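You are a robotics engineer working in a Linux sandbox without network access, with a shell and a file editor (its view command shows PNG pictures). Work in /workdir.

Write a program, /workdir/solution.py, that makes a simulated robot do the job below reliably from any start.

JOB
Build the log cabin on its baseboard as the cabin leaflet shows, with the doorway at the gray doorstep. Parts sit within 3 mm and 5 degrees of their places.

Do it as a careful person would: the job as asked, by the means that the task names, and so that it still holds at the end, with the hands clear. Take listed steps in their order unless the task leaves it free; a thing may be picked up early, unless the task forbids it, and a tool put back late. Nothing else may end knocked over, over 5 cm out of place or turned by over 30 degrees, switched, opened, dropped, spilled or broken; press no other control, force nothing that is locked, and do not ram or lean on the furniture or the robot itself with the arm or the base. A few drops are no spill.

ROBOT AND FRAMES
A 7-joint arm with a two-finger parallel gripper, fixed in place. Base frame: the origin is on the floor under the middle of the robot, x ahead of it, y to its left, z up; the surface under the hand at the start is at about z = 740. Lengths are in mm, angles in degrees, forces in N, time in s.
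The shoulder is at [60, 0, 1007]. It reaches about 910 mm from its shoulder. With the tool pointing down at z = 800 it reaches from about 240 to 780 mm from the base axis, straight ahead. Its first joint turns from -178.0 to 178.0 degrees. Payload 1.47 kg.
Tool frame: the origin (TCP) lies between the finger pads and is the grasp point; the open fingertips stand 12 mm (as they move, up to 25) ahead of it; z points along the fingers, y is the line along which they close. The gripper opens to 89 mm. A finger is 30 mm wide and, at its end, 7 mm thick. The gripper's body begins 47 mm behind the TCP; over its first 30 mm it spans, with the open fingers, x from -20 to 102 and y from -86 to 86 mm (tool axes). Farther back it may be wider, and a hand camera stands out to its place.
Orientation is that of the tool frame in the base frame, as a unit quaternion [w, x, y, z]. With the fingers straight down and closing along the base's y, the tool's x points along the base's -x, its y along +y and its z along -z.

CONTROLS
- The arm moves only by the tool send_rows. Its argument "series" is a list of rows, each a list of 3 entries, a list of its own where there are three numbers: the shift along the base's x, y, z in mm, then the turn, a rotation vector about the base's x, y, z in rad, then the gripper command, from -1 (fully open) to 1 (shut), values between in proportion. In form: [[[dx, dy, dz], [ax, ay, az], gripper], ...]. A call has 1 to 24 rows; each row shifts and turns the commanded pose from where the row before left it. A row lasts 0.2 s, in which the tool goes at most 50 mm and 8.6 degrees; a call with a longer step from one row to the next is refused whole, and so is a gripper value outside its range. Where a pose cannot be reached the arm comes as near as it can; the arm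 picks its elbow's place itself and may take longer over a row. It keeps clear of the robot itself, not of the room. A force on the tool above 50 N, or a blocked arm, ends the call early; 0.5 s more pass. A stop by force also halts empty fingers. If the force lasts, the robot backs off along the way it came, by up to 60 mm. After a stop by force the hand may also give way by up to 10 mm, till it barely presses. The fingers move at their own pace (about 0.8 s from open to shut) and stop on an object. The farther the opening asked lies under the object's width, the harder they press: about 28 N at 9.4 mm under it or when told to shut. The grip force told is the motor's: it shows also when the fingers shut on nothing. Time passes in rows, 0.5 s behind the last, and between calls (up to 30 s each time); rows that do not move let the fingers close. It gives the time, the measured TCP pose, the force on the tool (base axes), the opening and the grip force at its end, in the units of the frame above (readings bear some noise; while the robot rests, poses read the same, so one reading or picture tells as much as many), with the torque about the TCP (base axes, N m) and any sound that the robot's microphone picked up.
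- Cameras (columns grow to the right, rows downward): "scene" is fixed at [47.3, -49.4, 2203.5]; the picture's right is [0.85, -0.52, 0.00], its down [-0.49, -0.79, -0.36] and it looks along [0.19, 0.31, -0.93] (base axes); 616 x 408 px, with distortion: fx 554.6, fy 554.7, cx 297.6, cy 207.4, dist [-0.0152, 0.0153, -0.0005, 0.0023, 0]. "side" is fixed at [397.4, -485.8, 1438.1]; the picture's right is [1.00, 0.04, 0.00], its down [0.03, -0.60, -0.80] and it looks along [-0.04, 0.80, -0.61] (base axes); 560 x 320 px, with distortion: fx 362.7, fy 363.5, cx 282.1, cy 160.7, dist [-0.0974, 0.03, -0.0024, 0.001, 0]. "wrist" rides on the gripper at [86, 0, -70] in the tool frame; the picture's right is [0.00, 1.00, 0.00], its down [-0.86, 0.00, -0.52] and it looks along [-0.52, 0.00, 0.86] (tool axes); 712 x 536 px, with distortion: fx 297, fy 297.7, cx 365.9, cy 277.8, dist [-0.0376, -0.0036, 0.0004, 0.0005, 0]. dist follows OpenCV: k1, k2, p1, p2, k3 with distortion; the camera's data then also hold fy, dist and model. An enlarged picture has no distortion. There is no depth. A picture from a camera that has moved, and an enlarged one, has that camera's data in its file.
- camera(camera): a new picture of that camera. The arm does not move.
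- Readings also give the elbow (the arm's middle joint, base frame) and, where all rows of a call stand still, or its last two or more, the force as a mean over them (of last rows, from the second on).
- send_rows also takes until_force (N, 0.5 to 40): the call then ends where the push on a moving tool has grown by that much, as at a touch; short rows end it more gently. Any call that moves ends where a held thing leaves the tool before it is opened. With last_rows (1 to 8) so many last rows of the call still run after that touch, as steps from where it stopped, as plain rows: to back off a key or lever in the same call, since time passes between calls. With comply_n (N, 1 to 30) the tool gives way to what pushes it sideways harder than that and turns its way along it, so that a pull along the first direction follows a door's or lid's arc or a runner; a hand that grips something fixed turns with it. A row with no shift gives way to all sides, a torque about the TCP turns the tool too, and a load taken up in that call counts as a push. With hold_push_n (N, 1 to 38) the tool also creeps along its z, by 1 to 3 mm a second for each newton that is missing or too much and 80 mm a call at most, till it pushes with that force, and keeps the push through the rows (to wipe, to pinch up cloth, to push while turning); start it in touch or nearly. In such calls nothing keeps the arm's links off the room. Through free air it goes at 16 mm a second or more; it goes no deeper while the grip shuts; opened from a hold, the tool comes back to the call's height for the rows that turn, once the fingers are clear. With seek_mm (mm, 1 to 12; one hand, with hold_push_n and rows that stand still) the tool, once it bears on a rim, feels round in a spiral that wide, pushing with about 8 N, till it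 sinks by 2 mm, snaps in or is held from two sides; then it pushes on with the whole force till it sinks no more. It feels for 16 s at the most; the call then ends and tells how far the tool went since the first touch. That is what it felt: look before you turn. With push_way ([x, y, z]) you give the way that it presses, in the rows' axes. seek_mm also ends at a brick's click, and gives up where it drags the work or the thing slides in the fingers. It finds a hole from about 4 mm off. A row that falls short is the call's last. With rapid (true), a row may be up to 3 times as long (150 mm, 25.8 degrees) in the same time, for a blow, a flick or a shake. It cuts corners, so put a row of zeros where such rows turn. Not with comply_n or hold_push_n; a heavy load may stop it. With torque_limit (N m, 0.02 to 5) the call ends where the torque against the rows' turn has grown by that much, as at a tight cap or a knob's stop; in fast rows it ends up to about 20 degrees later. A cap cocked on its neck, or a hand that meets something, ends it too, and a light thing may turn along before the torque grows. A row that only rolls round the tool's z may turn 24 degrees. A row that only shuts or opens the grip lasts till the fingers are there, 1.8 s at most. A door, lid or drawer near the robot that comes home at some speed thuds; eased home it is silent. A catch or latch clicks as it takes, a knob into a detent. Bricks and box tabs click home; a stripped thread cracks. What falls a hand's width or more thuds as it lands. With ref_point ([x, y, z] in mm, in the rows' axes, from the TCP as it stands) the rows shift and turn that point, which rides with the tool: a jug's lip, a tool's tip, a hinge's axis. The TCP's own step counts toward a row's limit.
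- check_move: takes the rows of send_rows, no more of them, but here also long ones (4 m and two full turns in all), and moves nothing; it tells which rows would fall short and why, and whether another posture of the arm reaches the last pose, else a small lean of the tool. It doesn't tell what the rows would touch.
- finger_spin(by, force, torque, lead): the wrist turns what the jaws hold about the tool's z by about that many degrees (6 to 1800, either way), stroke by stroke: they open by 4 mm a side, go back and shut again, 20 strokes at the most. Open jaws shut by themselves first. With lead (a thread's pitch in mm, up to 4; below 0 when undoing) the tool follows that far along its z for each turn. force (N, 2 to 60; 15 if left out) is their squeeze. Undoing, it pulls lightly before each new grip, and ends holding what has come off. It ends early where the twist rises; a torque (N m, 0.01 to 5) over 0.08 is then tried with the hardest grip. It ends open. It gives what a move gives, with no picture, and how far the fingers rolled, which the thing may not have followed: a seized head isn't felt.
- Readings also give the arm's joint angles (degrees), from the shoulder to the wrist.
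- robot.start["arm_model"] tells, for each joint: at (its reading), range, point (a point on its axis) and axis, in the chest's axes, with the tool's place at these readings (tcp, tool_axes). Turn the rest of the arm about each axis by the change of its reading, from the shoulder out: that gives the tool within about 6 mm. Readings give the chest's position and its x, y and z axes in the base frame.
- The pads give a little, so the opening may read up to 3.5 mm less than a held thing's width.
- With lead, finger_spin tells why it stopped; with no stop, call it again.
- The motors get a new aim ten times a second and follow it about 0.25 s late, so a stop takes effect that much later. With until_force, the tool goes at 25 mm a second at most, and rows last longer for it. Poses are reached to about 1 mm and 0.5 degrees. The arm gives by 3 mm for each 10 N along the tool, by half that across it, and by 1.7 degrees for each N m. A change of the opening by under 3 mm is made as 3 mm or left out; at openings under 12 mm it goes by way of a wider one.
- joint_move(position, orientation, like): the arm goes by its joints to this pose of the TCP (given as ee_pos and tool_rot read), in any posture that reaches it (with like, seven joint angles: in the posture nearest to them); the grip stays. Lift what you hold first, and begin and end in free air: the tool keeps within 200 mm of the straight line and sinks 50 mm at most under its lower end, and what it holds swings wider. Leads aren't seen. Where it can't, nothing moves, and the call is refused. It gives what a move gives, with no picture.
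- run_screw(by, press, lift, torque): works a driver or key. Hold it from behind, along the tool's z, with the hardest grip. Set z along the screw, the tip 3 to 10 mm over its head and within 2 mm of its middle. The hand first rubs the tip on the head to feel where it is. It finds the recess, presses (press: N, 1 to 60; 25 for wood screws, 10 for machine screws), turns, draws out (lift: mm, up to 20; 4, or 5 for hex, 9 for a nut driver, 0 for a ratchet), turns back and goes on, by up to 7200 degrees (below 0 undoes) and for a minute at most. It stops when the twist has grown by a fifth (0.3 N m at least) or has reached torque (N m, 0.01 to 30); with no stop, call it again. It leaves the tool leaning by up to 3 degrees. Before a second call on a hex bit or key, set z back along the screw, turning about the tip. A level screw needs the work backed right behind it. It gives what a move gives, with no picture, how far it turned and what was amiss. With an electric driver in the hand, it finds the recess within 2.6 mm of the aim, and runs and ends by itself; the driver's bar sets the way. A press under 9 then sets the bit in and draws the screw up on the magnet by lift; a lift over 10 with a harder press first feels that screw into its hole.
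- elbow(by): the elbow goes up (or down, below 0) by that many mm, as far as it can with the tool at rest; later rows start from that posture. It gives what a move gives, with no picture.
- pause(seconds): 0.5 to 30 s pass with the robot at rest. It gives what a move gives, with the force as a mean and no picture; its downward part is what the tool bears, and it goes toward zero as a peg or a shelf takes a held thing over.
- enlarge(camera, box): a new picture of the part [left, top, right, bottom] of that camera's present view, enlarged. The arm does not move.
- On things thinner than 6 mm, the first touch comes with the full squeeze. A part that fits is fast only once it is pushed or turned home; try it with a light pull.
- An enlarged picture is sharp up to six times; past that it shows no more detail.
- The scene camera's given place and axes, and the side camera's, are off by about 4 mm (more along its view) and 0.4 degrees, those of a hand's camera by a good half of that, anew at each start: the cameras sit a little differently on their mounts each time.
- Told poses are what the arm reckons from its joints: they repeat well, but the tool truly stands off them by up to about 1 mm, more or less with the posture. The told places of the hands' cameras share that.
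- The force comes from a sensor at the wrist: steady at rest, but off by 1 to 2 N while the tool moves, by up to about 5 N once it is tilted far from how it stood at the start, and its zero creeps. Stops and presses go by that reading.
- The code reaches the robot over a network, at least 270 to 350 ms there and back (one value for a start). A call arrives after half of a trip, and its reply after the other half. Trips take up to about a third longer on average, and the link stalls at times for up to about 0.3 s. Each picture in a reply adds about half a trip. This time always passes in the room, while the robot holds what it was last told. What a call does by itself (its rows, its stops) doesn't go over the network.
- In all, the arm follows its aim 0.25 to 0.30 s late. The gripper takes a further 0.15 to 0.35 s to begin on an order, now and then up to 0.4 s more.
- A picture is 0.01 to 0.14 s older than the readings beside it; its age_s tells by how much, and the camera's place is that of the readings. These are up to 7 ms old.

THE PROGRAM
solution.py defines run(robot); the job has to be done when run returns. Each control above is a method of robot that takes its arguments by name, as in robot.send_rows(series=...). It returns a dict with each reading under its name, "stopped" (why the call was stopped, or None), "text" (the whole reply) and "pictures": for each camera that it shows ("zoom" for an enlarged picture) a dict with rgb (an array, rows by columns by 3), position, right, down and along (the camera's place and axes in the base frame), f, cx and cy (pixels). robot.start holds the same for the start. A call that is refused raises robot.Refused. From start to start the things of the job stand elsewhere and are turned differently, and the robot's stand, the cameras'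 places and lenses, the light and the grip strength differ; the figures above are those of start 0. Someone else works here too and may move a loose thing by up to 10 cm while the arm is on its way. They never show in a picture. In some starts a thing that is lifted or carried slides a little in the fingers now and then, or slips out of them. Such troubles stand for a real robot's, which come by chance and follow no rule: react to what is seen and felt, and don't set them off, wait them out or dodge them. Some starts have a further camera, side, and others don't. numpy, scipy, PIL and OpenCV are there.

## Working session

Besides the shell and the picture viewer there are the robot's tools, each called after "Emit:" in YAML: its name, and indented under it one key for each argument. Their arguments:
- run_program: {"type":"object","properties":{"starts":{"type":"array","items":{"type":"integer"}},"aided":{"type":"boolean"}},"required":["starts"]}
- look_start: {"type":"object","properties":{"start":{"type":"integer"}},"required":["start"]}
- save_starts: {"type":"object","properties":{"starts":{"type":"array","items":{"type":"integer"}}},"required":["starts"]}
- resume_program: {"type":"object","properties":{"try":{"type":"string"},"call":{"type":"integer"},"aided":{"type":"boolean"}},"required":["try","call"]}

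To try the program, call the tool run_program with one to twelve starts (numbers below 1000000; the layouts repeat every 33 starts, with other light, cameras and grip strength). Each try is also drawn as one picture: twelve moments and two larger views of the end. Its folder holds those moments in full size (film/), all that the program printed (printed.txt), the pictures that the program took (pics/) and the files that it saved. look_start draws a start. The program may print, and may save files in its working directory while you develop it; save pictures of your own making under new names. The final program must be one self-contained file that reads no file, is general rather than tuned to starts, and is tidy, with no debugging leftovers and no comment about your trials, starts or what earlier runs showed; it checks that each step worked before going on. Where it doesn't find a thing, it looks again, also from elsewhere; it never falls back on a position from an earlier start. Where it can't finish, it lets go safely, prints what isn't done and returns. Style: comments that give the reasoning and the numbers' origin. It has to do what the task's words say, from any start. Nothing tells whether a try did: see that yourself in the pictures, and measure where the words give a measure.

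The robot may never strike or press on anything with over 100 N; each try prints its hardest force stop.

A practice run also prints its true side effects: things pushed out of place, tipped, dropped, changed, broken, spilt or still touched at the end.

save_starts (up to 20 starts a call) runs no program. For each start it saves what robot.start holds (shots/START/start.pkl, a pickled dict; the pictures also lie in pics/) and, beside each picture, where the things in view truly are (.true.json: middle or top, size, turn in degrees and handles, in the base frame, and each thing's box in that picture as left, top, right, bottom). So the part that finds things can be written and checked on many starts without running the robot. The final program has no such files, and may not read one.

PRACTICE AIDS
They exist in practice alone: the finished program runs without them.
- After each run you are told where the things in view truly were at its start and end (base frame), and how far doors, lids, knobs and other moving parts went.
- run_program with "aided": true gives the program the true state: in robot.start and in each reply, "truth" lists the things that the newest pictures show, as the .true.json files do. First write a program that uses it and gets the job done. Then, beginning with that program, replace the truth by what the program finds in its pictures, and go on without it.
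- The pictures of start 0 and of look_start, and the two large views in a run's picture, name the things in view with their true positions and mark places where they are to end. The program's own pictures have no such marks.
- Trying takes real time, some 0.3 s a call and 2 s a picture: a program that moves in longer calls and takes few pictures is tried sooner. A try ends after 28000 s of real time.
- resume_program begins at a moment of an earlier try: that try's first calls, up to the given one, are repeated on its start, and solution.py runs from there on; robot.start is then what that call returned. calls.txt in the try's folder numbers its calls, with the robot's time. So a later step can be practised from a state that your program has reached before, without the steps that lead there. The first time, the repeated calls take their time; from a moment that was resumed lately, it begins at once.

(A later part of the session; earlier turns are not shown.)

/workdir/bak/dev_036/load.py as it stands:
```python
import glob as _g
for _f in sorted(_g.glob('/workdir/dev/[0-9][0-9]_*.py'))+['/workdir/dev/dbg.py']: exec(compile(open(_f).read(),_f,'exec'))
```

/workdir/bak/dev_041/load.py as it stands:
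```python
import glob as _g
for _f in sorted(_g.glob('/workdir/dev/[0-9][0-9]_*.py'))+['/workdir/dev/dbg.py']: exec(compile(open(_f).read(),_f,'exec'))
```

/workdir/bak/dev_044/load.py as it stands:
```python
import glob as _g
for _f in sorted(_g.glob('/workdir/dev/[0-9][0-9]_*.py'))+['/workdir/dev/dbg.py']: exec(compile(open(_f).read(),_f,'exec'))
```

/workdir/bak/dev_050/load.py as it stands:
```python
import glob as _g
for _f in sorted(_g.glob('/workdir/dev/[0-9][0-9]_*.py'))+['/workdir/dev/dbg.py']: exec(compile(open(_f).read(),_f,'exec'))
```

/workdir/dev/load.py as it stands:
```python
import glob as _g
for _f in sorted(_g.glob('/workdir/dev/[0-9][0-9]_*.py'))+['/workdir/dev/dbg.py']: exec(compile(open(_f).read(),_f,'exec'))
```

```bash
cd /workdir && cat dev/35_world.py
```

```text
# ---------------------------------------------------------------- the table and what lies on it

TABLE = np.array([1280.0, 596.0])  # its sides, measured in the pictures
TABLE_Z = 740.0                    # as the task tells it; a touch makes it exact later
LEAFLET_LEAN = 30.0                # the leaflets lean back by 33 degrees or more
WOOD = ("log", "gable")
CELL = 4.0                         # of the lattice in which fallen parts are sought
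SLIDING = [4, 4, 0.01, 0.01, 0.01, 3]      # the slack of a thing that only slides on the ground


def disc(cells):
    return cv2.getStructuringElement(cv2.MORPH_ELLIPSE, (int(cells) | 1,) * 2)


def blobs(mask, least):
    """The connected parts of a mask that have at least so many cells, largest first."""
    count, labels, stats, _ = cv2.connectedComponentsWithStats(mask.astype(np.uint8))
    order = sorted(range(1, count), key=lambda k: -stats[k, cv2.CC_STAT_AREA])
    return [labels == k for k in order if stats[k, cv2.CC_STAT_AREA] >= least]


class Grid:
    """A level raster of points around the origin of T, on which pictures are laid flat."""

    def __init__(self, T, half_x, half_y, cell):
        x, y = np.meshgrid(np.arange(-half_x, half_x, cell), np.arange(-half_y, half_y, cell))
        self.T, self.cell = T, cell
        self.points = carry(T, np.stack([x, y, 0 * x], -1))

    def share(self, views, paints, hiding=(), spread=0.2):
        """How much each cell looks like one of the paints: a mean of the views, NaN if unseen."""
        total, count = np.zeros((2,) + self.points.shape[:2])
        for view in views:
            pixels = view.project(self.points)[0]
            seen = view.sees(self.points) & (view.sample(pixels, view.covered(hiding)) == 0)
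            rgb = view.sample(pixels)[seen]
            tints = tint(rgb) - view.cast
            total[seen] += np.max([likeness(paint, tints, spread) for paint in paints], axis=0)
            count[seen] += 1
        return total / np.where(count > 0, count, np.nan)

    def footprint(self, bodies, spare=0.0):
        mask = np.zeros(self.points.shape[:2], np.uint8)
        back = inv(self.T)
        for body in bodies:
            cells = (carry(back, body.points) - carry(back, self.points[0, 0]))[:, :2] / self.cell
            cv2.fillConvexPoly(mask, cv2.convexHull(cells.round().astype(np.int32)), 1)
        return cv2.dilate(mask, disc(2 * spare / self.cell)) > 0

    def rectangles(self, inside, around, sides, yaws):
        """Scores and frames, best first, of rectangles with one map in and another round them."""
        inner = (sides / self.cell).round().astype(int)
        outer, size = inner + 8, inside.shape[::-1]
        best, best_yaw = np.zeros((2,) + inside.shape)
        for yaw in yaws:
            M = cv2.getRotationMatrix2D(np.array(size) / 2, yaw, 1)
            sums = [cv2.boxFilter(cv2.warpAffine(image, M, size), -1, tuple(window),
                                  normalize=False, borderType=cv2.BORDER_CONSTANT)
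                    for image, window in ((inside, inner), (around, outer), (around, inner))]
            score = sums[0] / inner.prod() + (sums[1] - sums[2]) / (outer.prod() - inner.prod())
            score = cv2.warpAffine(score, M, size, flags=cv2.WARP_INVERSE_MAP)
            best, best_yaw = np.maximum(best, score), np.where(score > best, yaw, best_yaw)
        while True:
            cell = np.unravel_index(best.argmax(), best.shape)
            yaw = heading(self.T[:3, 0]) + best_yaw[cell]
            yield best[cell], shift(*self.points[cell]) @ turn(z=yaw)
            best[np.linalg.norm(self.points - self.points[cell], axis=2) < min(sides) - 10] = 0


def find_table(views):
    """The table's frame (x to the right, y away from the robot), or None."""
    grid = Grid(shift(z=TABLE_Z), 1400, 1400, 6.0)
    blue = (grid.share(views, ["table"], spread=0.14) > 0.8).astype(np.uint8)
    patches = blobs(cv2.morphologyEx(blue, cv2.MORPH_OPEN, disc(5)), 250)
    if not patches:
        return None
    cells = grid.points[np.any(patches, axis=0)]
    # The leaflets hide much of the back. The front edge is where most blue cells line up foremost.
    yaws = bearing(cells.mean(0)) + np.arange(-60, 60, 0.25)
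    depths = np.array([cells @ level(yaw) for yaw in yaws])
    depths -= np.percentile(depths, 0.1, axis=1, keepdims=True)
    T = turn(z=yaws[np.clip(15 - depths, 0, 10).sum(1).argmax()] - 90)
    low, high = np.percentile(carry(inv(T), cells), [0.1, 99.9], axis=0)
    if (high - low)[0] < 0.7 * TABLE[0] or (high - low)[1] > 1.2 * TABLE[1]:
        return None
    return T @ shift((low[0] + high[0]) / 2, low[1] - 3 + TABLE[1] / 2, TABLE_Z)


def base_guesses(views, table):
    """The two poses of the baseboard that fit the best green rectangle."""
    grid = Grid(table @ shift(z=BASE_H), *TABLE / 2, 3.0)
    green = np.nan_to_num(grid.share(views, ["base"]))
    slab = SHAPES["base"].corners[0]
    _, T = next(grid.rectangles(green, -green, np.ptp(slab, axis=0)[:2], np.arange(0.0, 180, 2)))
    return [T @ turn(z=yaw) @ shift(y=-slab[:, 1].mean()) for yaw in (0, 180)]


def find_base(views, table):
    tries = [Body("base", T) for T in base_guesses(views, table)]
    for body in tries:
        fit([body], views, [6, 6, 4, 0.1, 0.1, 3], reach=(8, 4, 2))
    best = max(tries, key=lambda body: body.match)
    return best if best.match > 0.4 else None


def lying_poses(kind, step):
    """The ways in which a part can rest, with x along it, on ground at z = 0 or by a step in it."""
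    if kind == "slat":
        return [shift(z=SLAT_H / 2), shift(z=SLAT_H / 2 + RAIL_H)]
    if kind == "gable":
        # It stands, lies flat, or leans on something.
        return [shift(z=LOG_H / 2)] + [shift(y=-side * 4, z=z) @ turn(x=-side * tilt) for side in
                                       (-1, 1) for z, tilt in ((GABLE_W / 2, 90), (18, 60))]
    poses = [shift(z=LOG_H / 2), shift(z=LOG_W / 2) @ turn(x=90)]
    poses += [shift(z=LOG_H / 2) @ turn(x=roll) for roll in (-45, 45) if step]
    return poses + [turn(z=180) @ T for T in poses] if kind == "door" else poses


def best_bars(share, cell, kinds):
    """For each kind, the score, cell and angle of the bar that fits best into a map."""
    size = int(np.hypot(*share.shape)) + 2
    found = {kind: (-1.0,) for kind in kinds}
    for angle in np.arange(0.0, 180.0, 3.0):
        M = cv2.getRotationMatrix2D((share.shape[1] / 2, share.shape[0] / 2), angle, 1)
        M[:, 2] += (size - np.array(share.shape[::-1])) / 2
        turned = cv2.warpAffine(share.astype(np.float32), M, (size, size))

        def mean(length, width, along=0.0, across=0.0):
            window = int(length / cell) | 1, int(width / cell) | 1
            blurred = cv2.blur(turned, window, borderType=cv2.BORDER_CONSTANT)
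            return np.roll(blurred, (round(across / cell), round(along / cell)), (0, 1))

        for kind in kinds:
            length, width = (SHAPES[kind].high - SHAPES[kind].low)[:2]
            # The bar is full, also near both its ends, and the paint stops at its ends and sides.
            inside = np.minimum(*(mean(14, width - 4, s * (length / 2 - 9)) for s in (-1, 1)))
            beyond = np.maximum(*(mean(6, width - 4, s * (length / 2 + 8)) for s in (-1, 1)))
            beside = sum(mean(length, 4, 0, s * (width / 2 + 7)) for s in (-1, 1))
            score = 0.6 * mean(length - 4, width - 2) + 0.4 * inside - 0.35 * beyond - 0.15 * beside
            spot = np.unravel_index(score.argmax(), score.shape)
            if score[spot] > found[kind][0]:
                found[kind] = score[spot], cv2.invertAffineTransform(M) @ [*spot[::-1], 1], angle
    return found


def likely_poses(cells, votes, shape):
    """Poses in which a part covers the most votes: of many random tries, the best ones breed.

    Pictures from above leave a tall heap of votes over and under a part, into which it would
    also fit on end. So each of its axes gets its turn as the most upright one.
    """
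    seeds = np.flatnonzero(votes >= 2)
    random = np.random.default_rng(0)
    inner = random.choice(shape.core, 120)
    weights = votes.flat[seeds] ** 3
    for axis in range(3) if len(seeds) >= 20 else ():
        turns = Rotation.from_quat(random.normal(size=(12000, 4)))
        turns = turns[abs(turns.as_matrix()[:, 2]).argmax(1) == axis]
        turns = Rotation.concatenate([turns] * 3)
        places = (cells.reshape(-1, 3)[random.choice(seeds, len(turns), p=weights / weights.sum())]
                  - turns.apply(random.choice(inner, len(turns))))
        for spread in 8 * 0.85 ** np.arange(14):
            points = places[:, None] + inner @ turns.as_matrix().transpose(0, 2, 1)
            index = np.moveaxis((points - cells[0, 0, 0]) / CELL, -1, 0)
            order = np.argsort(-map_coordinates(votes, index, order=1, cval=-3).mean(1))
            best = frame(turns[order[0]].as_matrix(), places[order[0]])
            parents = order[:150].repeat(20)
            noise = random.normal(0, spread, (len(parents), 6)) * [2, 0.6, 0.6, 1.5, 0.8, 0.8]
            places = places[parents] + turns[parents].apply(noise[:, :3])
            turns = turns[parents] * Rotation.from_rotvec(noise[:, 3:], degrees=True)
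        yield best


class World:
    """What is known of the things on the table."""

    def __init__(self, views, table, base):
        self.table, self.base = table.copy(), base
        self.table[2, 3] = base.T[2, 3] - BASE_H
        self.placed, self.loose, self.rails = [], [], []
        self.misses = []                       # tool poses at which a grip has failed
        self.grid = Grid(self.table @ shift(z=4), *TABLE / 2 - 12, 3.0)
        self.boards = self._find_boards(views, self.grid)
        self.lumps = self._find_lumps(views, self.grid)

    def _find_boards(self, views, grid):
        """A board is a pale rectangle of known size with the table's blue round it."""
        pale = np.nan_to_num(grid.share(views, ("board", "slat") + WOOD, spread=0.15))
        blue = np.nan_to_num(grid.share(views, ["table"]))
        pale[grid.footprint([self.base])] = -1
        boards = []
        sides = np.ptp(SHAPES["board"].points, axis=0)[:2]
        for score, T in grid.rectangles(pale - blue, blue, sides, np.arange(-20.0, 20.1, 2.0)):
            if score < 0.8:
                return boards
            boards.append(Body("board", shift(z=-4) @ T))
            fit(boards[-1:], views, SLIDING, [self.base], reach=(8, 4, 2))

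    def _find_lumps(self, views, grid):
        """Whatever else hides the table: the leaflets and the cloth. They get a leaflet's slope."""
        other = (grid.share(views, ["table"], spread=0.14) < 0.15) & (grid.share(views, WOOD) < 0.4)
        other = (other & ~grid.footprint(self.boards + [self.base], 12)).astype(np.uint8)
        # Shadows are thin and go; the brown prints on a leaflet are holes and get filled.
        other = cv2.morphologyEx(other, cv2.MORPH_OPEN, disc(3))
        for patch in blobs(other, 3000 / grid.cell ** 2):
            outlines = cv2.findContours(patch.astype(np.uint8), cv2.RETR_EXTERNAL,
                                        cv2.CHAIN_APPROX_SIMPLE)[0]
            cv2.drawContours(other, outlines, -1, 1, cv2.FILLED)
        other = cv2.morphologyEx(other, cv2.MORPH_CLOSE, disc(5))
        other = cv2.dilate(cv2.morphologyEx(other, cv2.MORPH_OPEN, disc(7)), disc(3))
        lumps = []
        for patch in blobs(other, 3000 / grid.cell ** 2):
            cells = carry(inv(self.table), grid.points[patch])[:, :2].astype(np.float32)
            rim = cv2.approxPolyDP(cv2.convexHull(cells), 4.0, True)[:, 0]
            if len(rim) > 2:
                corners = [(x, y + z * math.tan(math.radians(LEAFLET_LEAN)), z)
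                           for x, y in rim for z in (0, 300)]
                lumps.append(Body("lump", self.table, Shape([("table", corners)])))
        return lumps

    @property
    def cabin(self):
        return [self.base] + self.placed

    @property
    def obstacles(self):
        return self.cabin + self.loose + self.lumps + self.rails

    @property
    def vacant(self):
        return [seat for seat in SEATS if all(body.seat is not seat for body in self.placed)]

    @property
    def wanted(self):
        return collections.Counter(seat.kind for seat in self.vacant)

    @property
    def missing(self):
        return self.wanted - collections.Counter(body.kind for body in self.loose)

    @property
    def surplus(self):
        return collections.Counter(body.kind for body in self.loose) - self.wanted

    @property
    def cabin_lost(self):
        return self.base.match < 0.25

    @property
    def topmost(self):
        """The built-in parts that no other holds down."""
        return [body for body in self.placed if body.kind == "slat"
                or all(other.T[2, 3] < body.T[2, 3] + 1 for other in self.touching(body))]

    def touching(self, body):
        points = carry(body.T, body.shape.at)
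        return [other for other in self.placed if other.distance(points).min() < 1]

    def drift_under(self, seat):
        """How far the parts that cross under a seat were seen to be off their own seats."""
        drifts = [body.drift for body in self.touching(Body(seat.kind, self.base.T @ seat.T))
                  if abs(seat.T[:3, 0] @ body.seat.T[:3, 0]) < 0.5]
        return np.mean(drifts or [np.zeros(3)], axis=0)

    def move_cabin(self, T):
        """Puts the baseboard at T, with all that is built on it."""
        change = T @ inv(self.base.T)
        for body in self.cabin:
            body.T = change @ body.T

    def infer_rails(self):
        """The rails look like the board under them, but the slats on them tell their place."""
        for body in self.loose:
            ground = self.ground(body.middle[None])[0]
            if body.kind == "slat" and abs(body.low[2] - ground - RAIL_H) < 1:
                self.rails.append(Body("rails", shift(*body.middle[:2], ground)
                                       @ turn(z=heading(body.T[:3, 1]))))

    def tightened(self):
        """The same with the lumps 15 mm farther back, which uses up what they have to spare."""
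        world = copy.copy(self)
        world.lumps = [Body("lump", lump.T @ shift(y=15), lump.shape) for lump in self.lumps]
        return world

    def unseat(self, body):
        self.placed.remove(body)
        self.loose.append(body)
        return body

    def on_base(self, body):
        slab = self.base.shape.corners[0]
        local = carry(inv(self.base.T), body.middle)[:2]
        return ((local > slab.min(0)[:2]) & (local < slab.max(0)[:2])).all()

    def behind_cabin(self, point):
        x, y, _ = carry(inv(self.base.T), point)
        return abs(x) < self.base.shape.high[0] and 0 < y < 220

    @property
    def strays(self):
        """The loose parts on the baseboard, and needed ones behind it, which walls would hem in."""
        return [body for body in self.loose if self.on_base(body)
                or self.behind_cabin(body.middle) and body.kind not in self.surplus]

    def raised(self, body):
        """Does the part lie on others? A board's edge or a rail lifts it by 9 mm at most."""
        under = body.middle[2] - abs(body.resting[:3, 2]) @ body.size / 2
        return under > self.ground(body.middle[None])[0] + 11

    def on_table(self, points, margin):
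        return (abs(carry(inv(self.table), points)[..., :2]) < TABLE / 2 - margin).all()

    def ground(self, points):
        """The height of the table, a board or the baseboard under each point."""
        heights = np.full(len(points), self.table[2, 3])
        for body in self.boards + [self.base]:
            slab = body.shape.corners[0]
            local = carry(inv(body.T), points)[:, :2]
            over = ((local > slab.min(0)[:2]) & (local < slab.max(0)[:2])).all(1)
            heights[over] = body.T[2, 3] + slab[:, 2].max()
        return heights

    def clearance(self, points, skip=(), enough=15.0):
        """The least distance of the points from the table and all that is on it, up to `enough`."""
        low, high = points.min(0), points.max(0)
        least = min(enough, low[2] - self.table[2, 3])
        bodies = [body for body in self.boards + self.obstacles if body not in skip]
        lows, highs = np.array([(body.low, body.high) for body in bodies]).transpose(1, 0, 2)
        for k in np.flatnonzero(((low < highs + least) & (high > lows - least)).all(1)):
            if least < 0:
                break
            near = ((points > lows[k] - least) & (points < highs[k] + least)).all(1)
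            least = bodies[k].distance(points[near]).min(initial=least)
        return least

    def has_room(self, points, gap, but):
        """Are the points that far from all but the ground and that one part?"""
        return all(body.distance(points).min() > gap for body in self.obstacles
                   if body is not but and body.distance(points[:1])[0] < 250)

    def room_round(self, body):
        """How far the part's points are, on average, from the things that could hinder a grip."""
        points = carry(body.T, body.shape.at[::8])
        others = [other for other in self.obstacles if other is not body]
        return np.min([other.distance(points) for other in others], axis=0).clip(0, 60).mean()

    def discover(self, views, middle=None):
        """Adds the unknown parts that the views show, on the whole table or around a point."""
        # The pictures agree best at the height of the parts' tops.
        grid = Grid(self.table @ shift(z=16), *TABLE / 2 + 30, 2.0) if middle is None else \
            Grid(shift(*middle[:2], self.table[2, 3] + 16), 220, 220, 2.0)
        # Paint that runs out of the pictures could be taken for a shorter part.
        seen = np.any([view.sees(grid.points) for view in views], axis=0).astype(np.uint8)
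        rim = cv2.erode(seen, disc(5), borderValue=0) == 0
        new = []
        for paints in (("slat",), WOOD):
            kinds = [kind for kind in self.wanted if SHAPES[kind].paints[0] in paints]
            share = np.nan_to_num(grid.share(views, paints, self.placed + self.loose))
            share[grid.footprint(self.loose + self.placed, 3) | self._off_limits(grid)] = 0
            done = np.zeros(share.shape, bool)
            while kinds:
                patches = blobs((share > 0.45) & ~done, 450 / grid.cell ** 2)
                if not patches:
                    break
                whole = not rim[patches[0]].any()
                body = whole and self._explain(views, grid, share, patches[0], kinds)
                if body and self.admit(body):
                    new.append(body)
                    share[grid.footprint([body], 4)] = 0
                else:
                    done |= patches[0]
        return [body for body in new if body in self.loose]

    def admit(self, body):
        """Adds the part, unless it lies inside one that shows more of its outline."""
        # Two logs that run right through each other share 4000 cubic mm.
        inside = [other for other in self.loose + self.placed
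                  if other.near(body, 0) and body.overlap(other) > 2000]
        if any(other in self.placed or other.match * other.size[0] > body.match * body.size[0]
               for other in inside):
            return False
        self.loose = [other for other in self.loose if other not in inside] + [body]
        return True

    def _off_limits(self, grid):
        """Cells with prints or sills, which have the parts' colours."""
        flat = grid.points.copy()
        flat[..., 2] = self.table[2, 3] + 20
        local = carry(inv(self.base.T), flat)
        sills = (abs(local[..., 0]) < 100) & (abs(abs(local[..., 1]) - BAY_Y) < 12)
        away = (abs(carry(inv(self.table), flat)[..., :2]) > TABLE / 2 + [-18, 60]).any(-1)
        return np.any([sills, away] + [lump.distance(flat) < 0 for lump in self.lumps], axis=0)

    def _explain(self, views, grid, share, patch, kinds):
        """The part that best explains a patch of paint, or None."""
        rows, columns = np.nonzero(patch)
        top, left = max(rows.min() - 10, 0), max(columns.min() - 10, 0)
        near = share * (cv2.dilate(patch.astype(np.uint8), disc(12 / grid.cell)) > 0)
        bars = best_bars(near[top:rows.max() + 10, left:columns.max() + 10], grid.cell, kinds)
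        good = max(0.25, max(bar[0] for bar in bars.values()) - 0.15)
        tries = []
        for kind, (score, cell, angle) in bars.items():
            if score < good:
                continue
            middle = grid.points[0, 0] + grid.T[:3, :2] @ (grid.cell * (cell + [left, top]))
            bar = shift(*middle[:2]) @ turn(z=heading(grid.T[:3, 0]) + angle)
            half = SHAPES[kind].high[0] - 5
            ends = self.ground(carry(bar, [[-half, 0, 0], [0, 0, 0], [half, 0, 0]]))
            if ends[1] < ends.max():                           # it leans over a board's edge
                bar = bar @ shift(z=ends[::2].mean()) @ turn(
                    y=math.degrees((ends[0] - ends[2]) / (2 * half)))
            else:
                bar = bar @ shift(z=ends[1])
            close = [view for view in views if view.sees(bar[:3, 3], 20)]
            step = np.ptp(self.ground(carry(bar, [[0, -16, 0], [0, 16, 0]]))) > 0
            for pose in lying_poses(kind, step):
                body = Body(kind, bar @ pose)
                flat = self.refit(body, close, reach=(8, 4, 2))
                # A short part, tilted, also fits a piece of a long one, but leaves paint over.
                covers = grid.footprint([body], 3)[patch].mean()
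                tries.append((body.match + 0.3 * score + 0.4 * covers + 0.08 * flat, body))
        best = max(tries, key=lambda item: item[0], default=(0, None))[1]
        return best if best and best.match > 0.4 else None

    def refit(self, body, views, reach=(4, 2, 1.5)):
        """Fits a part's pose. Tells whether it lies flat on the ground, and if so puts it there."""
        roll = {"gable": 15, "slat": 3}.get(body.kind, 0.3)   # a log's roll hardly shows
        others = self.cabin + self.loose
        fit([body], views, [5, 5, 5, roll, 6, 6], others, reach)
        lying = body.T @ body.resting
        flat = shift(*lying[:3, 3]) @ turn(z=heading(lying[:3, 0])) @ inv(body.resting)
        points = carry(flat, body.shape.points)
        under = self.ground(body.middle[None])[0]
        if lying[2, 2] < 0.99 or abs(lying[2, 0]) > 0.06 or self.ground(points).max() > under:
            return False
        for height in (under, under + RAIL_H) if body.kind == "slat" else (under,):
            if abs(points[:, 2].min() - height) < 4:
                body.T = shift(z=height - points[:, 2].min()) @ flat
                fit([body], views, SLIDING, others, reach[-2:], shift(*body.middle))
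                return True
        return False

    def revise(self, views, middle):
        """Checks the parts that the views show in full, and adds new ones around a point."""
        for board in self.boards:
            fit([board], views, [3, 3, 0.01, 0.01, 0.01, 0.5], self.cabin + self.loose, (8, 4, 1.5))
        for body in list(self.loose):
            showing = [view for view in views if view.sees(body.points).all()]
            if len(showing) > 1:
                self.refit(body, showing)
                if body.match < 0.4:
                    self.loose.remove(body)
        return self.discover(views, middle)

    def relocate(self, views):
        """Finds the cabin anew, wherever it has been moved, in pictures of the whole table."""
        tries = []
        for T in [self.base.T] + base_guesses(views, self.table):
            self.move_cabin(T)
            fit(self.cabin, views, SLIDING, reach=(8, 4, 2))
            tries.append((self.base.match, self.base.T))
        # The old place wins a tie, as a roof may hide the doorstep that tells front from back.
        self.base.match, T = max(tries, key=lambda item: item[0] + 0.1 * (item is tries[0]))
        self.move_cabin(T)

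    def start_afresh(self, views):
        """Finds the cabin, the boards and the loose parts anew."""
        self.relocate(views)
        self.boards = max(self._find_boards(views, self.grid), self.boards, key=len)
        self.loose = []
        self.discover(views)

    def search(self, views, kind):
        """Adds a part that lies in any pose, as one that has fallen on the cabin or on others."""
        cells, votes = self._votes(views, SHAPES[kind].paints[0])
        tries = [Body(kind, self.table @ T) for T in likely_poses(cells, votes, SHAPES[kind])]
        for body in tries:
            close = [view for view in views if view.sees(body.middle, 20)]
            fit([body], close, [8, 8, 8, 12, 8, 8], self.cabin + self.loose, (8, 4, 2))
        for body in sorted(tries, key=lambda body: -body.match)[:2]:
            if self.confirm(body, [view for view in views if view.sees(body.middle, 20)]):
                return

    def confirm(self, body, views):
        """Fits a fallen part, whose roll or ends may have been mistaken; adds it if it shows."""
        along, across = body.T[:3, 0], unit(np.cross(UP, body.T[:3, 0]))
        weight = body.shape.weight
        unrolled = frame(np.c_[along, across, np.cross(along, across)], carry(body.T, weight))
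        starts = [unrolled @ turn(z=flip) @ turn(x=roll) @ shift(*-weight)
                  for roll in range(0, 360 if body.kind == "gable" else 180, 30)
                  for flip in ((0, 180) if body.kind == "door" else (0,))]
        others, tries = self.cabin + self.loose, []
        for body.T in [body.T] + starts:
            fit([body], views, [6, 6, 6, 10, 5, 5], others, (8, 4, 2))
            shared = sum(body.overlap(other) for other in self.cabin if other.near(body, 0))
            # Where the pictures hardly tell, a part is likeliest to be upright, as it fell.
            tries.append((body.match - 1e-4 * shared + 0.05 * body.T[2, 2] ** 2, body.T))
        body.T = max(tries, key=lambda item: item[0])[1]
        fit_along(body, views, [5, 5, 5, 5, 5, 5], others, None)
        self.refit(body, views)
        return body.match > 0.35 and self.admit(body)

    def _votes(self, views, paint):
        """Cells over the table, in its frame, and how much the pictures speak for a part in each.

        A picture votes for a cell where it shows the paint and no known thing explains that, and
        against it where it shows something else and no known thing may be hiding the cell.
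        """
        cells = np.stack(np.meshgrid(np.arange(-TABLE[0] / 2, TABLE[0] / 2, CELL),
                                     np.arange(-TABLE[1] / 2 - 40, TABLE[1] / 4, CELL),
                                     np.arange(-CELL / 2, 170, CELL), indexing="ij"), -1)
        points = carry(self.table, cells.reshape(-1, 3))
        votes = np.zeros(len(points))
        known = self.cabin + self.loose
        for view in views:
            rgb = cv2.GaussianBlur(view.rgb, (0, 0), 1.0)
            tints = tint(rgb) - view.cast
            like = likeness(paint, tints) > 0.35
            unsure = like | (rgb.max(2) < 40) | (view.covered(known, 1.5, WOOD + ("slat",)) > 0)
            # The two woods can be told apart only in good light.
            alike = [other for other in WOOD if paint in WOOD and other != paint]
            distinct = (rgb.max(2) > 60) & np.all([likeness(o, tints) < 0.2 for o in alike], axis=0)
            fresh = like & (view.covered(known, 2.5, [paint]) == 0) & (
                distinct | (view.covered(known, 2.5, alike) == 0))
            seen = view.sees(points)
            column, row = view.project(points[seen])[0].round().astype(int).T
            votes[seen] += np.where(fresh, 1.0, np.where(unsure, 0.0, -1.5))[row, column]
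        hopeful = np.flatnonzero(votes > -1)
        for body in self.boards + self.obstacles:
            votes[hopeful[body.distance(points[hopeful]) < -1]] = -3
        votes[points[:, 2] < self.table[2, 3]] = -3
        return cells, votes.clip(-3).reshape(cells.shape[:3])
```

```bash
cd /workdir && grep -v "line_up\|^   h \|^ee_pos\|^tool_rot\|^   to \|^   at " runs/051_start106/log.txt | cut -c1-200 | sed -n '35,62p'; ls runs/051_start106/pics | grep -c .; cat tmp/p.py; python3 tmp/p.py 051_start106 3 0.7 $(awk '$1>=910 && $1<=918 && $4=="enlarge"{print $1}' runs/051_start106/calls.txt) $(awk '$1>=200 && $1<=211 && $4=="enlarge"{print $1}' runs/051_start106/calls.txt)
```

```text
301  stock done: missing {} surplus {} []
301 fetch back long log of course 2
307  examine long [452.5 308.4 758.8] yaw 90.3 pitch 0.0 roll 0.0 m 0.54
   short: from [460.3 315.9 785.5  90.1  -0.   20. ] [14.5, 35.6, 22.5, 100.8, -1.7, 62.4, -54.3] 
TROUBLE With 18 parts to go: the fingers shut to 0 mm on the long log.
   ! 320 send_rows stopped in row 4: the held thing left the tool; the commanded pose is now the measured one [-1.0, 1.3, 0.8]
   SLIP at [465.7 315.2 799. ] t 544.3 since grip 2.7 opening 0.0
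321  stock: missing {} surplus {}
354  stock done: missing {} surplus {} []
354 fetch back long log of course 2
361  examine long [449.5 310.5 756.3] yaw 91.2 pitch -0.0 roll 90.0 m 0.45
369  shove [451.8 194.5 776.3] [451.  233.5 776.3]
369 fetch back long log of course 2
375  examine long [495.6 309.8 758.9] yaw 91.8 pitch -0.0 roll 0.0 m 0.62
384  pick long [495.  309.9 758.9] yaw 92.0 pitch -0.0 roll 0.0 m 0.61 hold [-25.    0.   17.7] lean 0 open 26.4 -> 14.5
   ! 385 send_rows stopped in row 9: the held thing left the tool; the commanded pose is now the measured one [0.4, 0.3, 0.3]
   SLIP at [492.7 177.2 839.3] t 658.2 since grip 6.0 opening 0.0
TROUBLE With 18 parts to go: stopped in row 9: the held thing left the tool; the commanded pose is now the measured one.
386  stock: missing {'long': 1} surplus {}
   unwind 407 [77.7, -17.4, -122.5, 84.9, -14.6, 85.6, 10.0] [-53.9, 10.2, -1.0, 86.0, 0.2, 83.5, -0.3] clock: 697.4
441  stock done: missing {} surplus {} []
441 fetch back long log of course 2
447 == left end log of course 1 off 0.17 [-0.5 -0.1 -0.1  0.1  0.1  0.3] m 0.64 t 769
453 == right end log of course 1 off 0.14 [ 0.1 -0.1 -0.4 -0.1  0.1 -0.4] m 0.63 t 777
453 fetch back long log of course 2
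460  examine long [449.2 345.  758.8] yaw 90.9 pitch -0.0 roll 0.0 m 0.46
469  pick long [449.1 344.1 758.8] yaw 91.0 pitch 0.0 roll 0.0 m 0.52 hold [-87.    0.   17.7] lean 0 open 34.4 -> 14.5
476  put long [259.3 494.5 750.6] yaw -0.0 pitch -0.2 roll -0.1 m 0.52
786
# p.py run cols scale call-numbers -> tmp/a.png
import sys,subprocess
exec(open('/workdir/dev/load.py').read())
subprocess.run(['python3','/workdir/tmp/m.py',sys.argv[2],sys.argv[3]]+[picfile(sys.argv[1],int(n)) for n in sys.argv[4:]])
```

View /workdir/tmp/a.png

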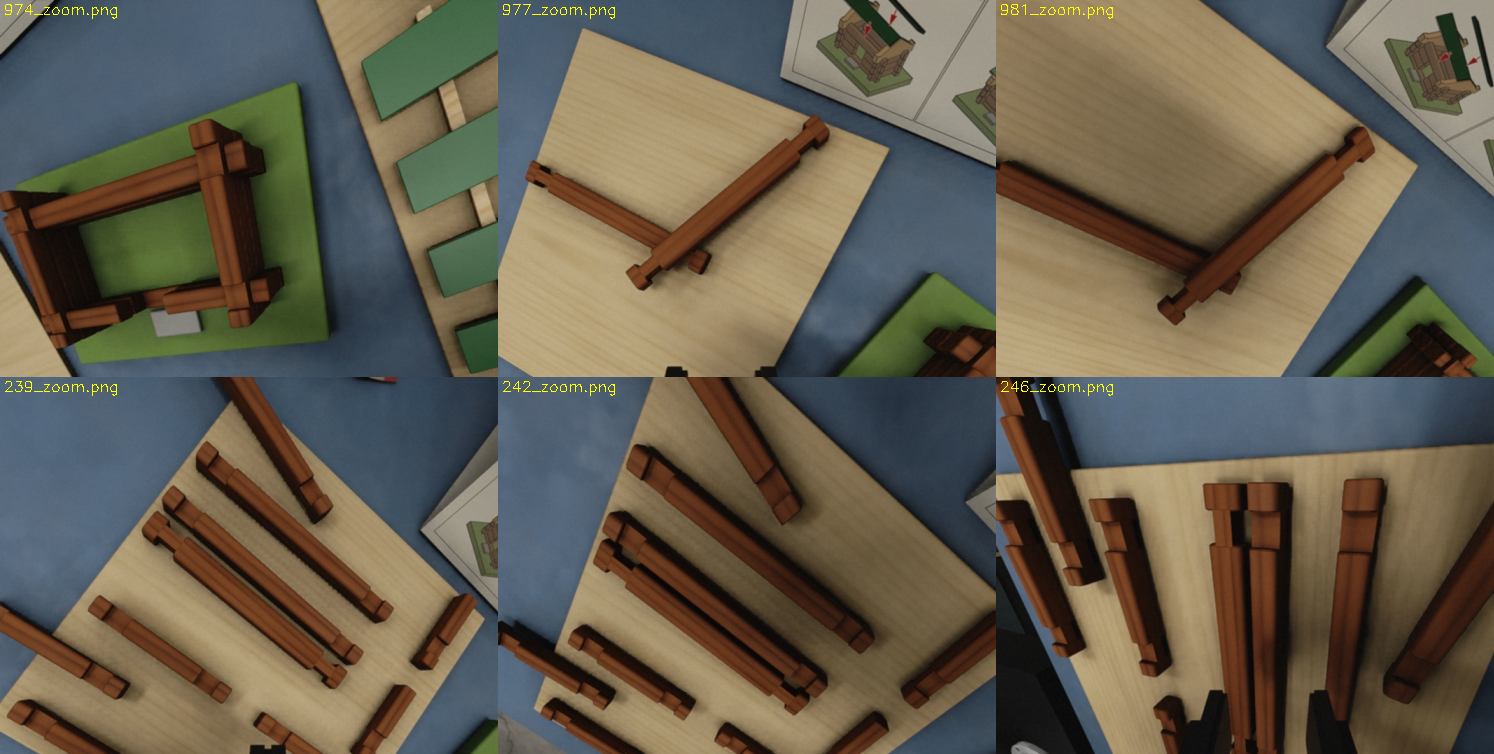

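```bash
cd /workdir && for s in 107 100 102 109 110; do echo "## $s"; grep -v "line_up\|^   h \|^ee_pos\|^tool_rot\|^   to \|^   at \|==\|unwind\|short" runs/051_start$s/log.txt | grep -B2 -A2 "isn't where" | cut -c1-170 | head -44; done; cat dev/load.py dev/dbg.py | head -60
```

```text
## 107
244  pick end [119.7 528.1 758.4] yaw 135.2 pitch -0.0 roll 0.0 m 0.70 hold [ 0.   0.  17.7] lean 0 open 34.4 -> 14.4
260 fetch right end log of course 3
TROUBLE With 14 parts to go: the end log isn't where it was seen.
267  stock: missing {'end': 1} surplus {}
301  stock done: missing {} surplus {} []
301 fetch right end log of course 3
315 fetch right end log of course 3
TROUBLE With 14 parts to go: the end log isn't where it was seen.
322  stock: missing {'end': 1} surplus {}
357  stock done: missing {} surplus {} []
357 fetch right end log of course 3
369 fetch right end log of course 3
TROUBLE With 14 parts to go: the end log isn't where it was seen.
376  stock: missing {'end': 1} surplus {}
411  stock done: missing {} surplus {} []
411 fetch right end log of course 3
423 fetch right end log of course 3
TROUBLE With 14 parts to go: the end log isn't where it was seen.
431  stock: missing {'end': 2} surplus {}
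467  stock done: missing {} surplus {} []
467 fetch right end log of course 3
479 fetch right end log of course 3
TROUBLE With 14 parts to go: the end log isn't where it was seen.
486  stock: missing {'end': 1} surplus {}
520  stock done: missing {} surplus {} []
520 fetch right end log of course 3
533 fetch right end log of course 3
TROUBLE With 14 parts to go: the end log isn't where it was seen.
540  stock: missing {'end': 2} surplus {}
573  stock done: missing {} surplus {} []
573 fetch right end log of course 3
585 fetch right end log of course 3
TROUBLE With 14 parts to go: the end log isn't where it was seen.
592  stock: missing {'end': 2} surplus {}
627  stock done: missing {} surplus {} []
627 fetch right end log of course 3
639 fetch right end log of course 3
TROUBLE With 14 parts to go: the end log isn't where it was seen.
647  stock: missing {'end': 2} surplus {}
681  stock done: missing {} surplus {} []
681 fetch right end log of course 3
694 fetch right end log of course 3
TROUBLE With 14 parts to go: the end log isn't where it was seen.
701  stock: missing {'end': 1} surplus {}
## 100
380  put door [202.3 372.5 757.2] yaw 48.3 pitch 0.0 roll 90.0 m 0.77
380 fetch left doorway log of course 4
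TROUBLE With 12 parts to go: the doorway log isn't where it was seen.
388 fetch left doorway log of course 4
394  examine door [226.9 351.8 748.6] yaw 48.5 pitch 0.0 roll 90.0 m 0.72
--
1056  drag [512.5 431.1 775.2] [460.  491.5 775.2] 
1056 fetch upper back roof slat
TROUBLE With 2 parts to go: the roof slat isn't where it was seen.
1063  stock: missing {} surplus {}
1101  stock done: missing {} surplus {} []
--
1121  drag [485.4 461.8 775.2] [452.4 492.3 775.2] 
1121 fetch upper back roof slat
TROUBLE With 2 parts to go: the roof slat isn't where it was seen.
1129  stock: missing {} surplus {}
1163  stock done: missing {} surplus {} []
## 102
123 fetch back long log of course 2
129  examine long [ 15.4 672.6 759.3] yaw 137.0 pitch 0.0 roll 0.0 m 0.61
TROUBLE With 18 parts to go: the long log isn't where it was seen.
135 fetch back long log of course 2
TROUBLE With 18 parts to go: the long log isn't where it was seen.
142  stock: missing {} surplus {}
176  stock done: missing {} surplus {} []
## 109
709  shove [543.6 248.3 868.2] [544.3 239.9 868.2]
715 fetch lower front roof slat
TROUBLE With 3 parts to go: the roof slat isn't where it was seen.
722  stock: missing {'slat': 1} surplus {}
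759  stock done: missing {} surplus {} ['slat [383.9 -41.5 761. ] yaw -44.0 pitch 8.6 roll -7.7 m 0.48']
--
782  drag [388.5 -40.  809.8] [298.1  66.8 809.8] 
782 fetch lower front roof slat
TROUBLE With 3 parts to go: the roof slat isn't where it was seen.
789  stock: missing {'slat': 1} surplus {}
823  stock done: missing {} surplus {} ['slat [383.7 -41.9 761.3] yaw -43.8 pitch 9.1 roll -6.9 m 0.54']
## 110
91 fetch right end log of course 1
97  examine end [310.3 352.6 759. ] yaw 90.0 pitch 0.0 roll -0.0 m 0.56
TROUBLE With 19 parts to go: the end log isn't where it was seen.
102 fetch right end log of course 1
TROUBLE With 19 parts to go: the end log isn't where it was seen.
109  stock: missing {} surplus {}
143  stock done: missing {} surplus {} []
import glob as _g
for _f in sorted(_g.glob('/workdir/dev/[0-9][0-9]_*.py'))+['/workdir/dev/dbg.py']: exec(compile(open(_f).read(),_f,'exec'))
import glob, json, os, pickle, time
from PIL import Image
np.set_printoptions(precision=2,suppress=True,linewidth=200)
def loadpic(f):
    p=json.load(open(f.replace('.png','.json')))
    p['rgb']=np.array(Image.open(f).convert('RGB')); return p
def overlay(view,bodies,others=(),s=1.5,gam=0.7):
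    im=cv2.resize((255*(view.rgb.clip(0,255)/255)**gam).astype('u1'),None,fx=s,fy=s,interpolation=cv2.INTER_CUBIC)
    for b in bodies:
        e=Edges(b,view,list(bodies)+list(others),1.5)
        if not e.count: continue
        g,w=e.pull(np.zeros(e.count),0.4)
        for u,ww,su in zip(view.project(e.at)[0],w,e.sure):
            c=((0,255,0) if su else (0,255,255)) if ww>.4 else ((255,0,0) if su else (255,0,255))
            cv2.circle(im,tuple(int(x) for x in ((u+.5)*s-.5)*16),16,c,-1,cv2.LINE_AA,4)
    return im
def sheet(ims,out,cols,labels=None):
    w=max(i.shape[1] for i in ims);h=max(i.shape[0] for i in ims); rows=(len(ims)+cols-1)//cols
    M=np.zeros((h*rows,w*cols,3),'u1')
    for k,i in enumerate(ims):
        M[(k//cols)*h:(k//cols)*h+i.shape[0],(k%cols)*w:(k%cols)*w+i.shape[1]]=i
        if labels: cv2.putText(M,str(labels[k]),((k%cols)*w+3,(k//cols)*h+14),0,.5,(255,255,0))
    Image.fromarray(M).save(out)
def desc(b):
    T=b.T; return '%s %s yaw %.1f pitch %.1f roll %.1f m %.2f'%(b.kind,b.middle.round(1),heading(T[:3,0]),math.degrees(math.asin(T[2,0])),math.degrees(math.atan2(T[2,1],T[2,2])),b.match)
def world_of(S):
    if isinstance(S,str): S=pickle.load(open(S,'rb'))
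    w=World.__new__(World); w.table=S['table']; w.base=Body('base',S['base']); w.misses=[]; w.grid=Grid(w.table @ shift(z=4), *TABLE / 2 - 12, 3.0)
    for k in ('placed','loose','boards','lumps','rails'): setattr(w,k,[Body(a,T,None if P is None else Shape([('table',P)])) for a,T,P in S.get(k,[])])
    for b,d in zip(w.placed,S.get('drifts',[])): b.drift=d
    for b,k in zip(w.placed,S.get('seats',range(20))): b.seat=SEATS[k]
    w.base.match=1
    return w
def picfile(run,n):
    calls=[int(l.split()[0]) for l in open('/workdir/runs/%s/calls.txt'%run) if l.strip().endswith('enlarge')]
    fs=sorted(glob.glob('/workdir/runs/%s/pics/*_zoom.png'%run),key=lambda f:int(os.path.basename(f).split('_')[0]))
    return fs[calls[-len(fs):].index(n)] if len(fs)<=len(calls) else fs[calls.index(n)]
```

```bash
cd /workdir && e(){ awk -v a=$2 -v b=$3 '$1>a && $1<=b && $4=="enlarge"{print $1}' runs/$1/calls.txt; }; e 051_start107 260 267; e 051_start107 315 322; grep -v "line_up\|^   h \|^ee_pos\|^tool_rot\|^   to \|^   at \|==\|unwind\|short" runs/051_start107/log.txt | sed -n '60,85p' | cut -c1-150; python3 tmp/p.py 051_start107 2 0.9 $(e 051_start107 260 267) $(e 051_start107 315 322)
```

```text
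263
266
318
321
694 fetch right end log of course 3
TROUBLE With 14 parts to go: the end log isn't where it was seen.
701  stock: missing {'end': 1} surplus {}
736  stock done: missing {} surplus {} []
736 fetch right end log of course 3
749 fetch right end log of course 3
755  examine end [-16.  597.8 758.4] yaw 135.0 pitch -0.0 roll -0.0 m 0.43
764  pick end [-15.6 598.5 758.4] yaw 135.1 pitch -0.0 roll -0.0 m 0.64 hold [ 0.   0.  17.7] lean 0 open 34.4 -> 14.4
781 fetch back long log of course 4
787  examine long [102.7 670.6 758.4] yaw 135.2 pitch -0.0 roll 0.0 m 0.60
796  pick long [102.8 671.2 758.4] yaw 134.9 pitch -0.0 roll 0.0 m 0.61 hold [-7.   0.  17.7] lean 0 open 26.4 -> 14.4
820 fetch left doorway log of course 4
826  examine door [188.5 543.8 758.4] yaw -134.7 pitch 0.0 roll -0.0 m 0.69
835  pick door [186.8 545.1 758.4] yaw -134.7 pitch 0.0 roll -0.0 m 0.64 hold [13.   0.  17.7] lean 0 open 26.4 -> 14.4
865 fetch right doorway log of course 4
872  examine door [258.5 614.7 758.4] yaw -134.7 pitch -0.0 roll 0.0 m 0.70
TROUBLE With 11 parts to go: the doorway log isn't where it was seen.
877 fetch right doorway log of course 4
TROUBLE With 11 parts to go: the doorway log isn't where it was seen.
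885  stock: missing {} surplus {}
920  stock done: missing {} surplus {} []
920 fetch right doorway log of course 4
927  examine door [208.3 592.1 758.4] yaw -134.8 pitch 0.0 roll -0.0 m 0.60
937  pick door [207.3 593.2 758.4] yaw -135.1 pitch 0.0 roll -0.0 m 0.64 hold [13.   0.  17.7] lean 0 open 26.4 -> 14.4
961 fetch left end log of course 5
971  examine end [-83.9 588.8 758.4] yaw 133.4 pitch 0.0 roll -0.0 m 0.63
```

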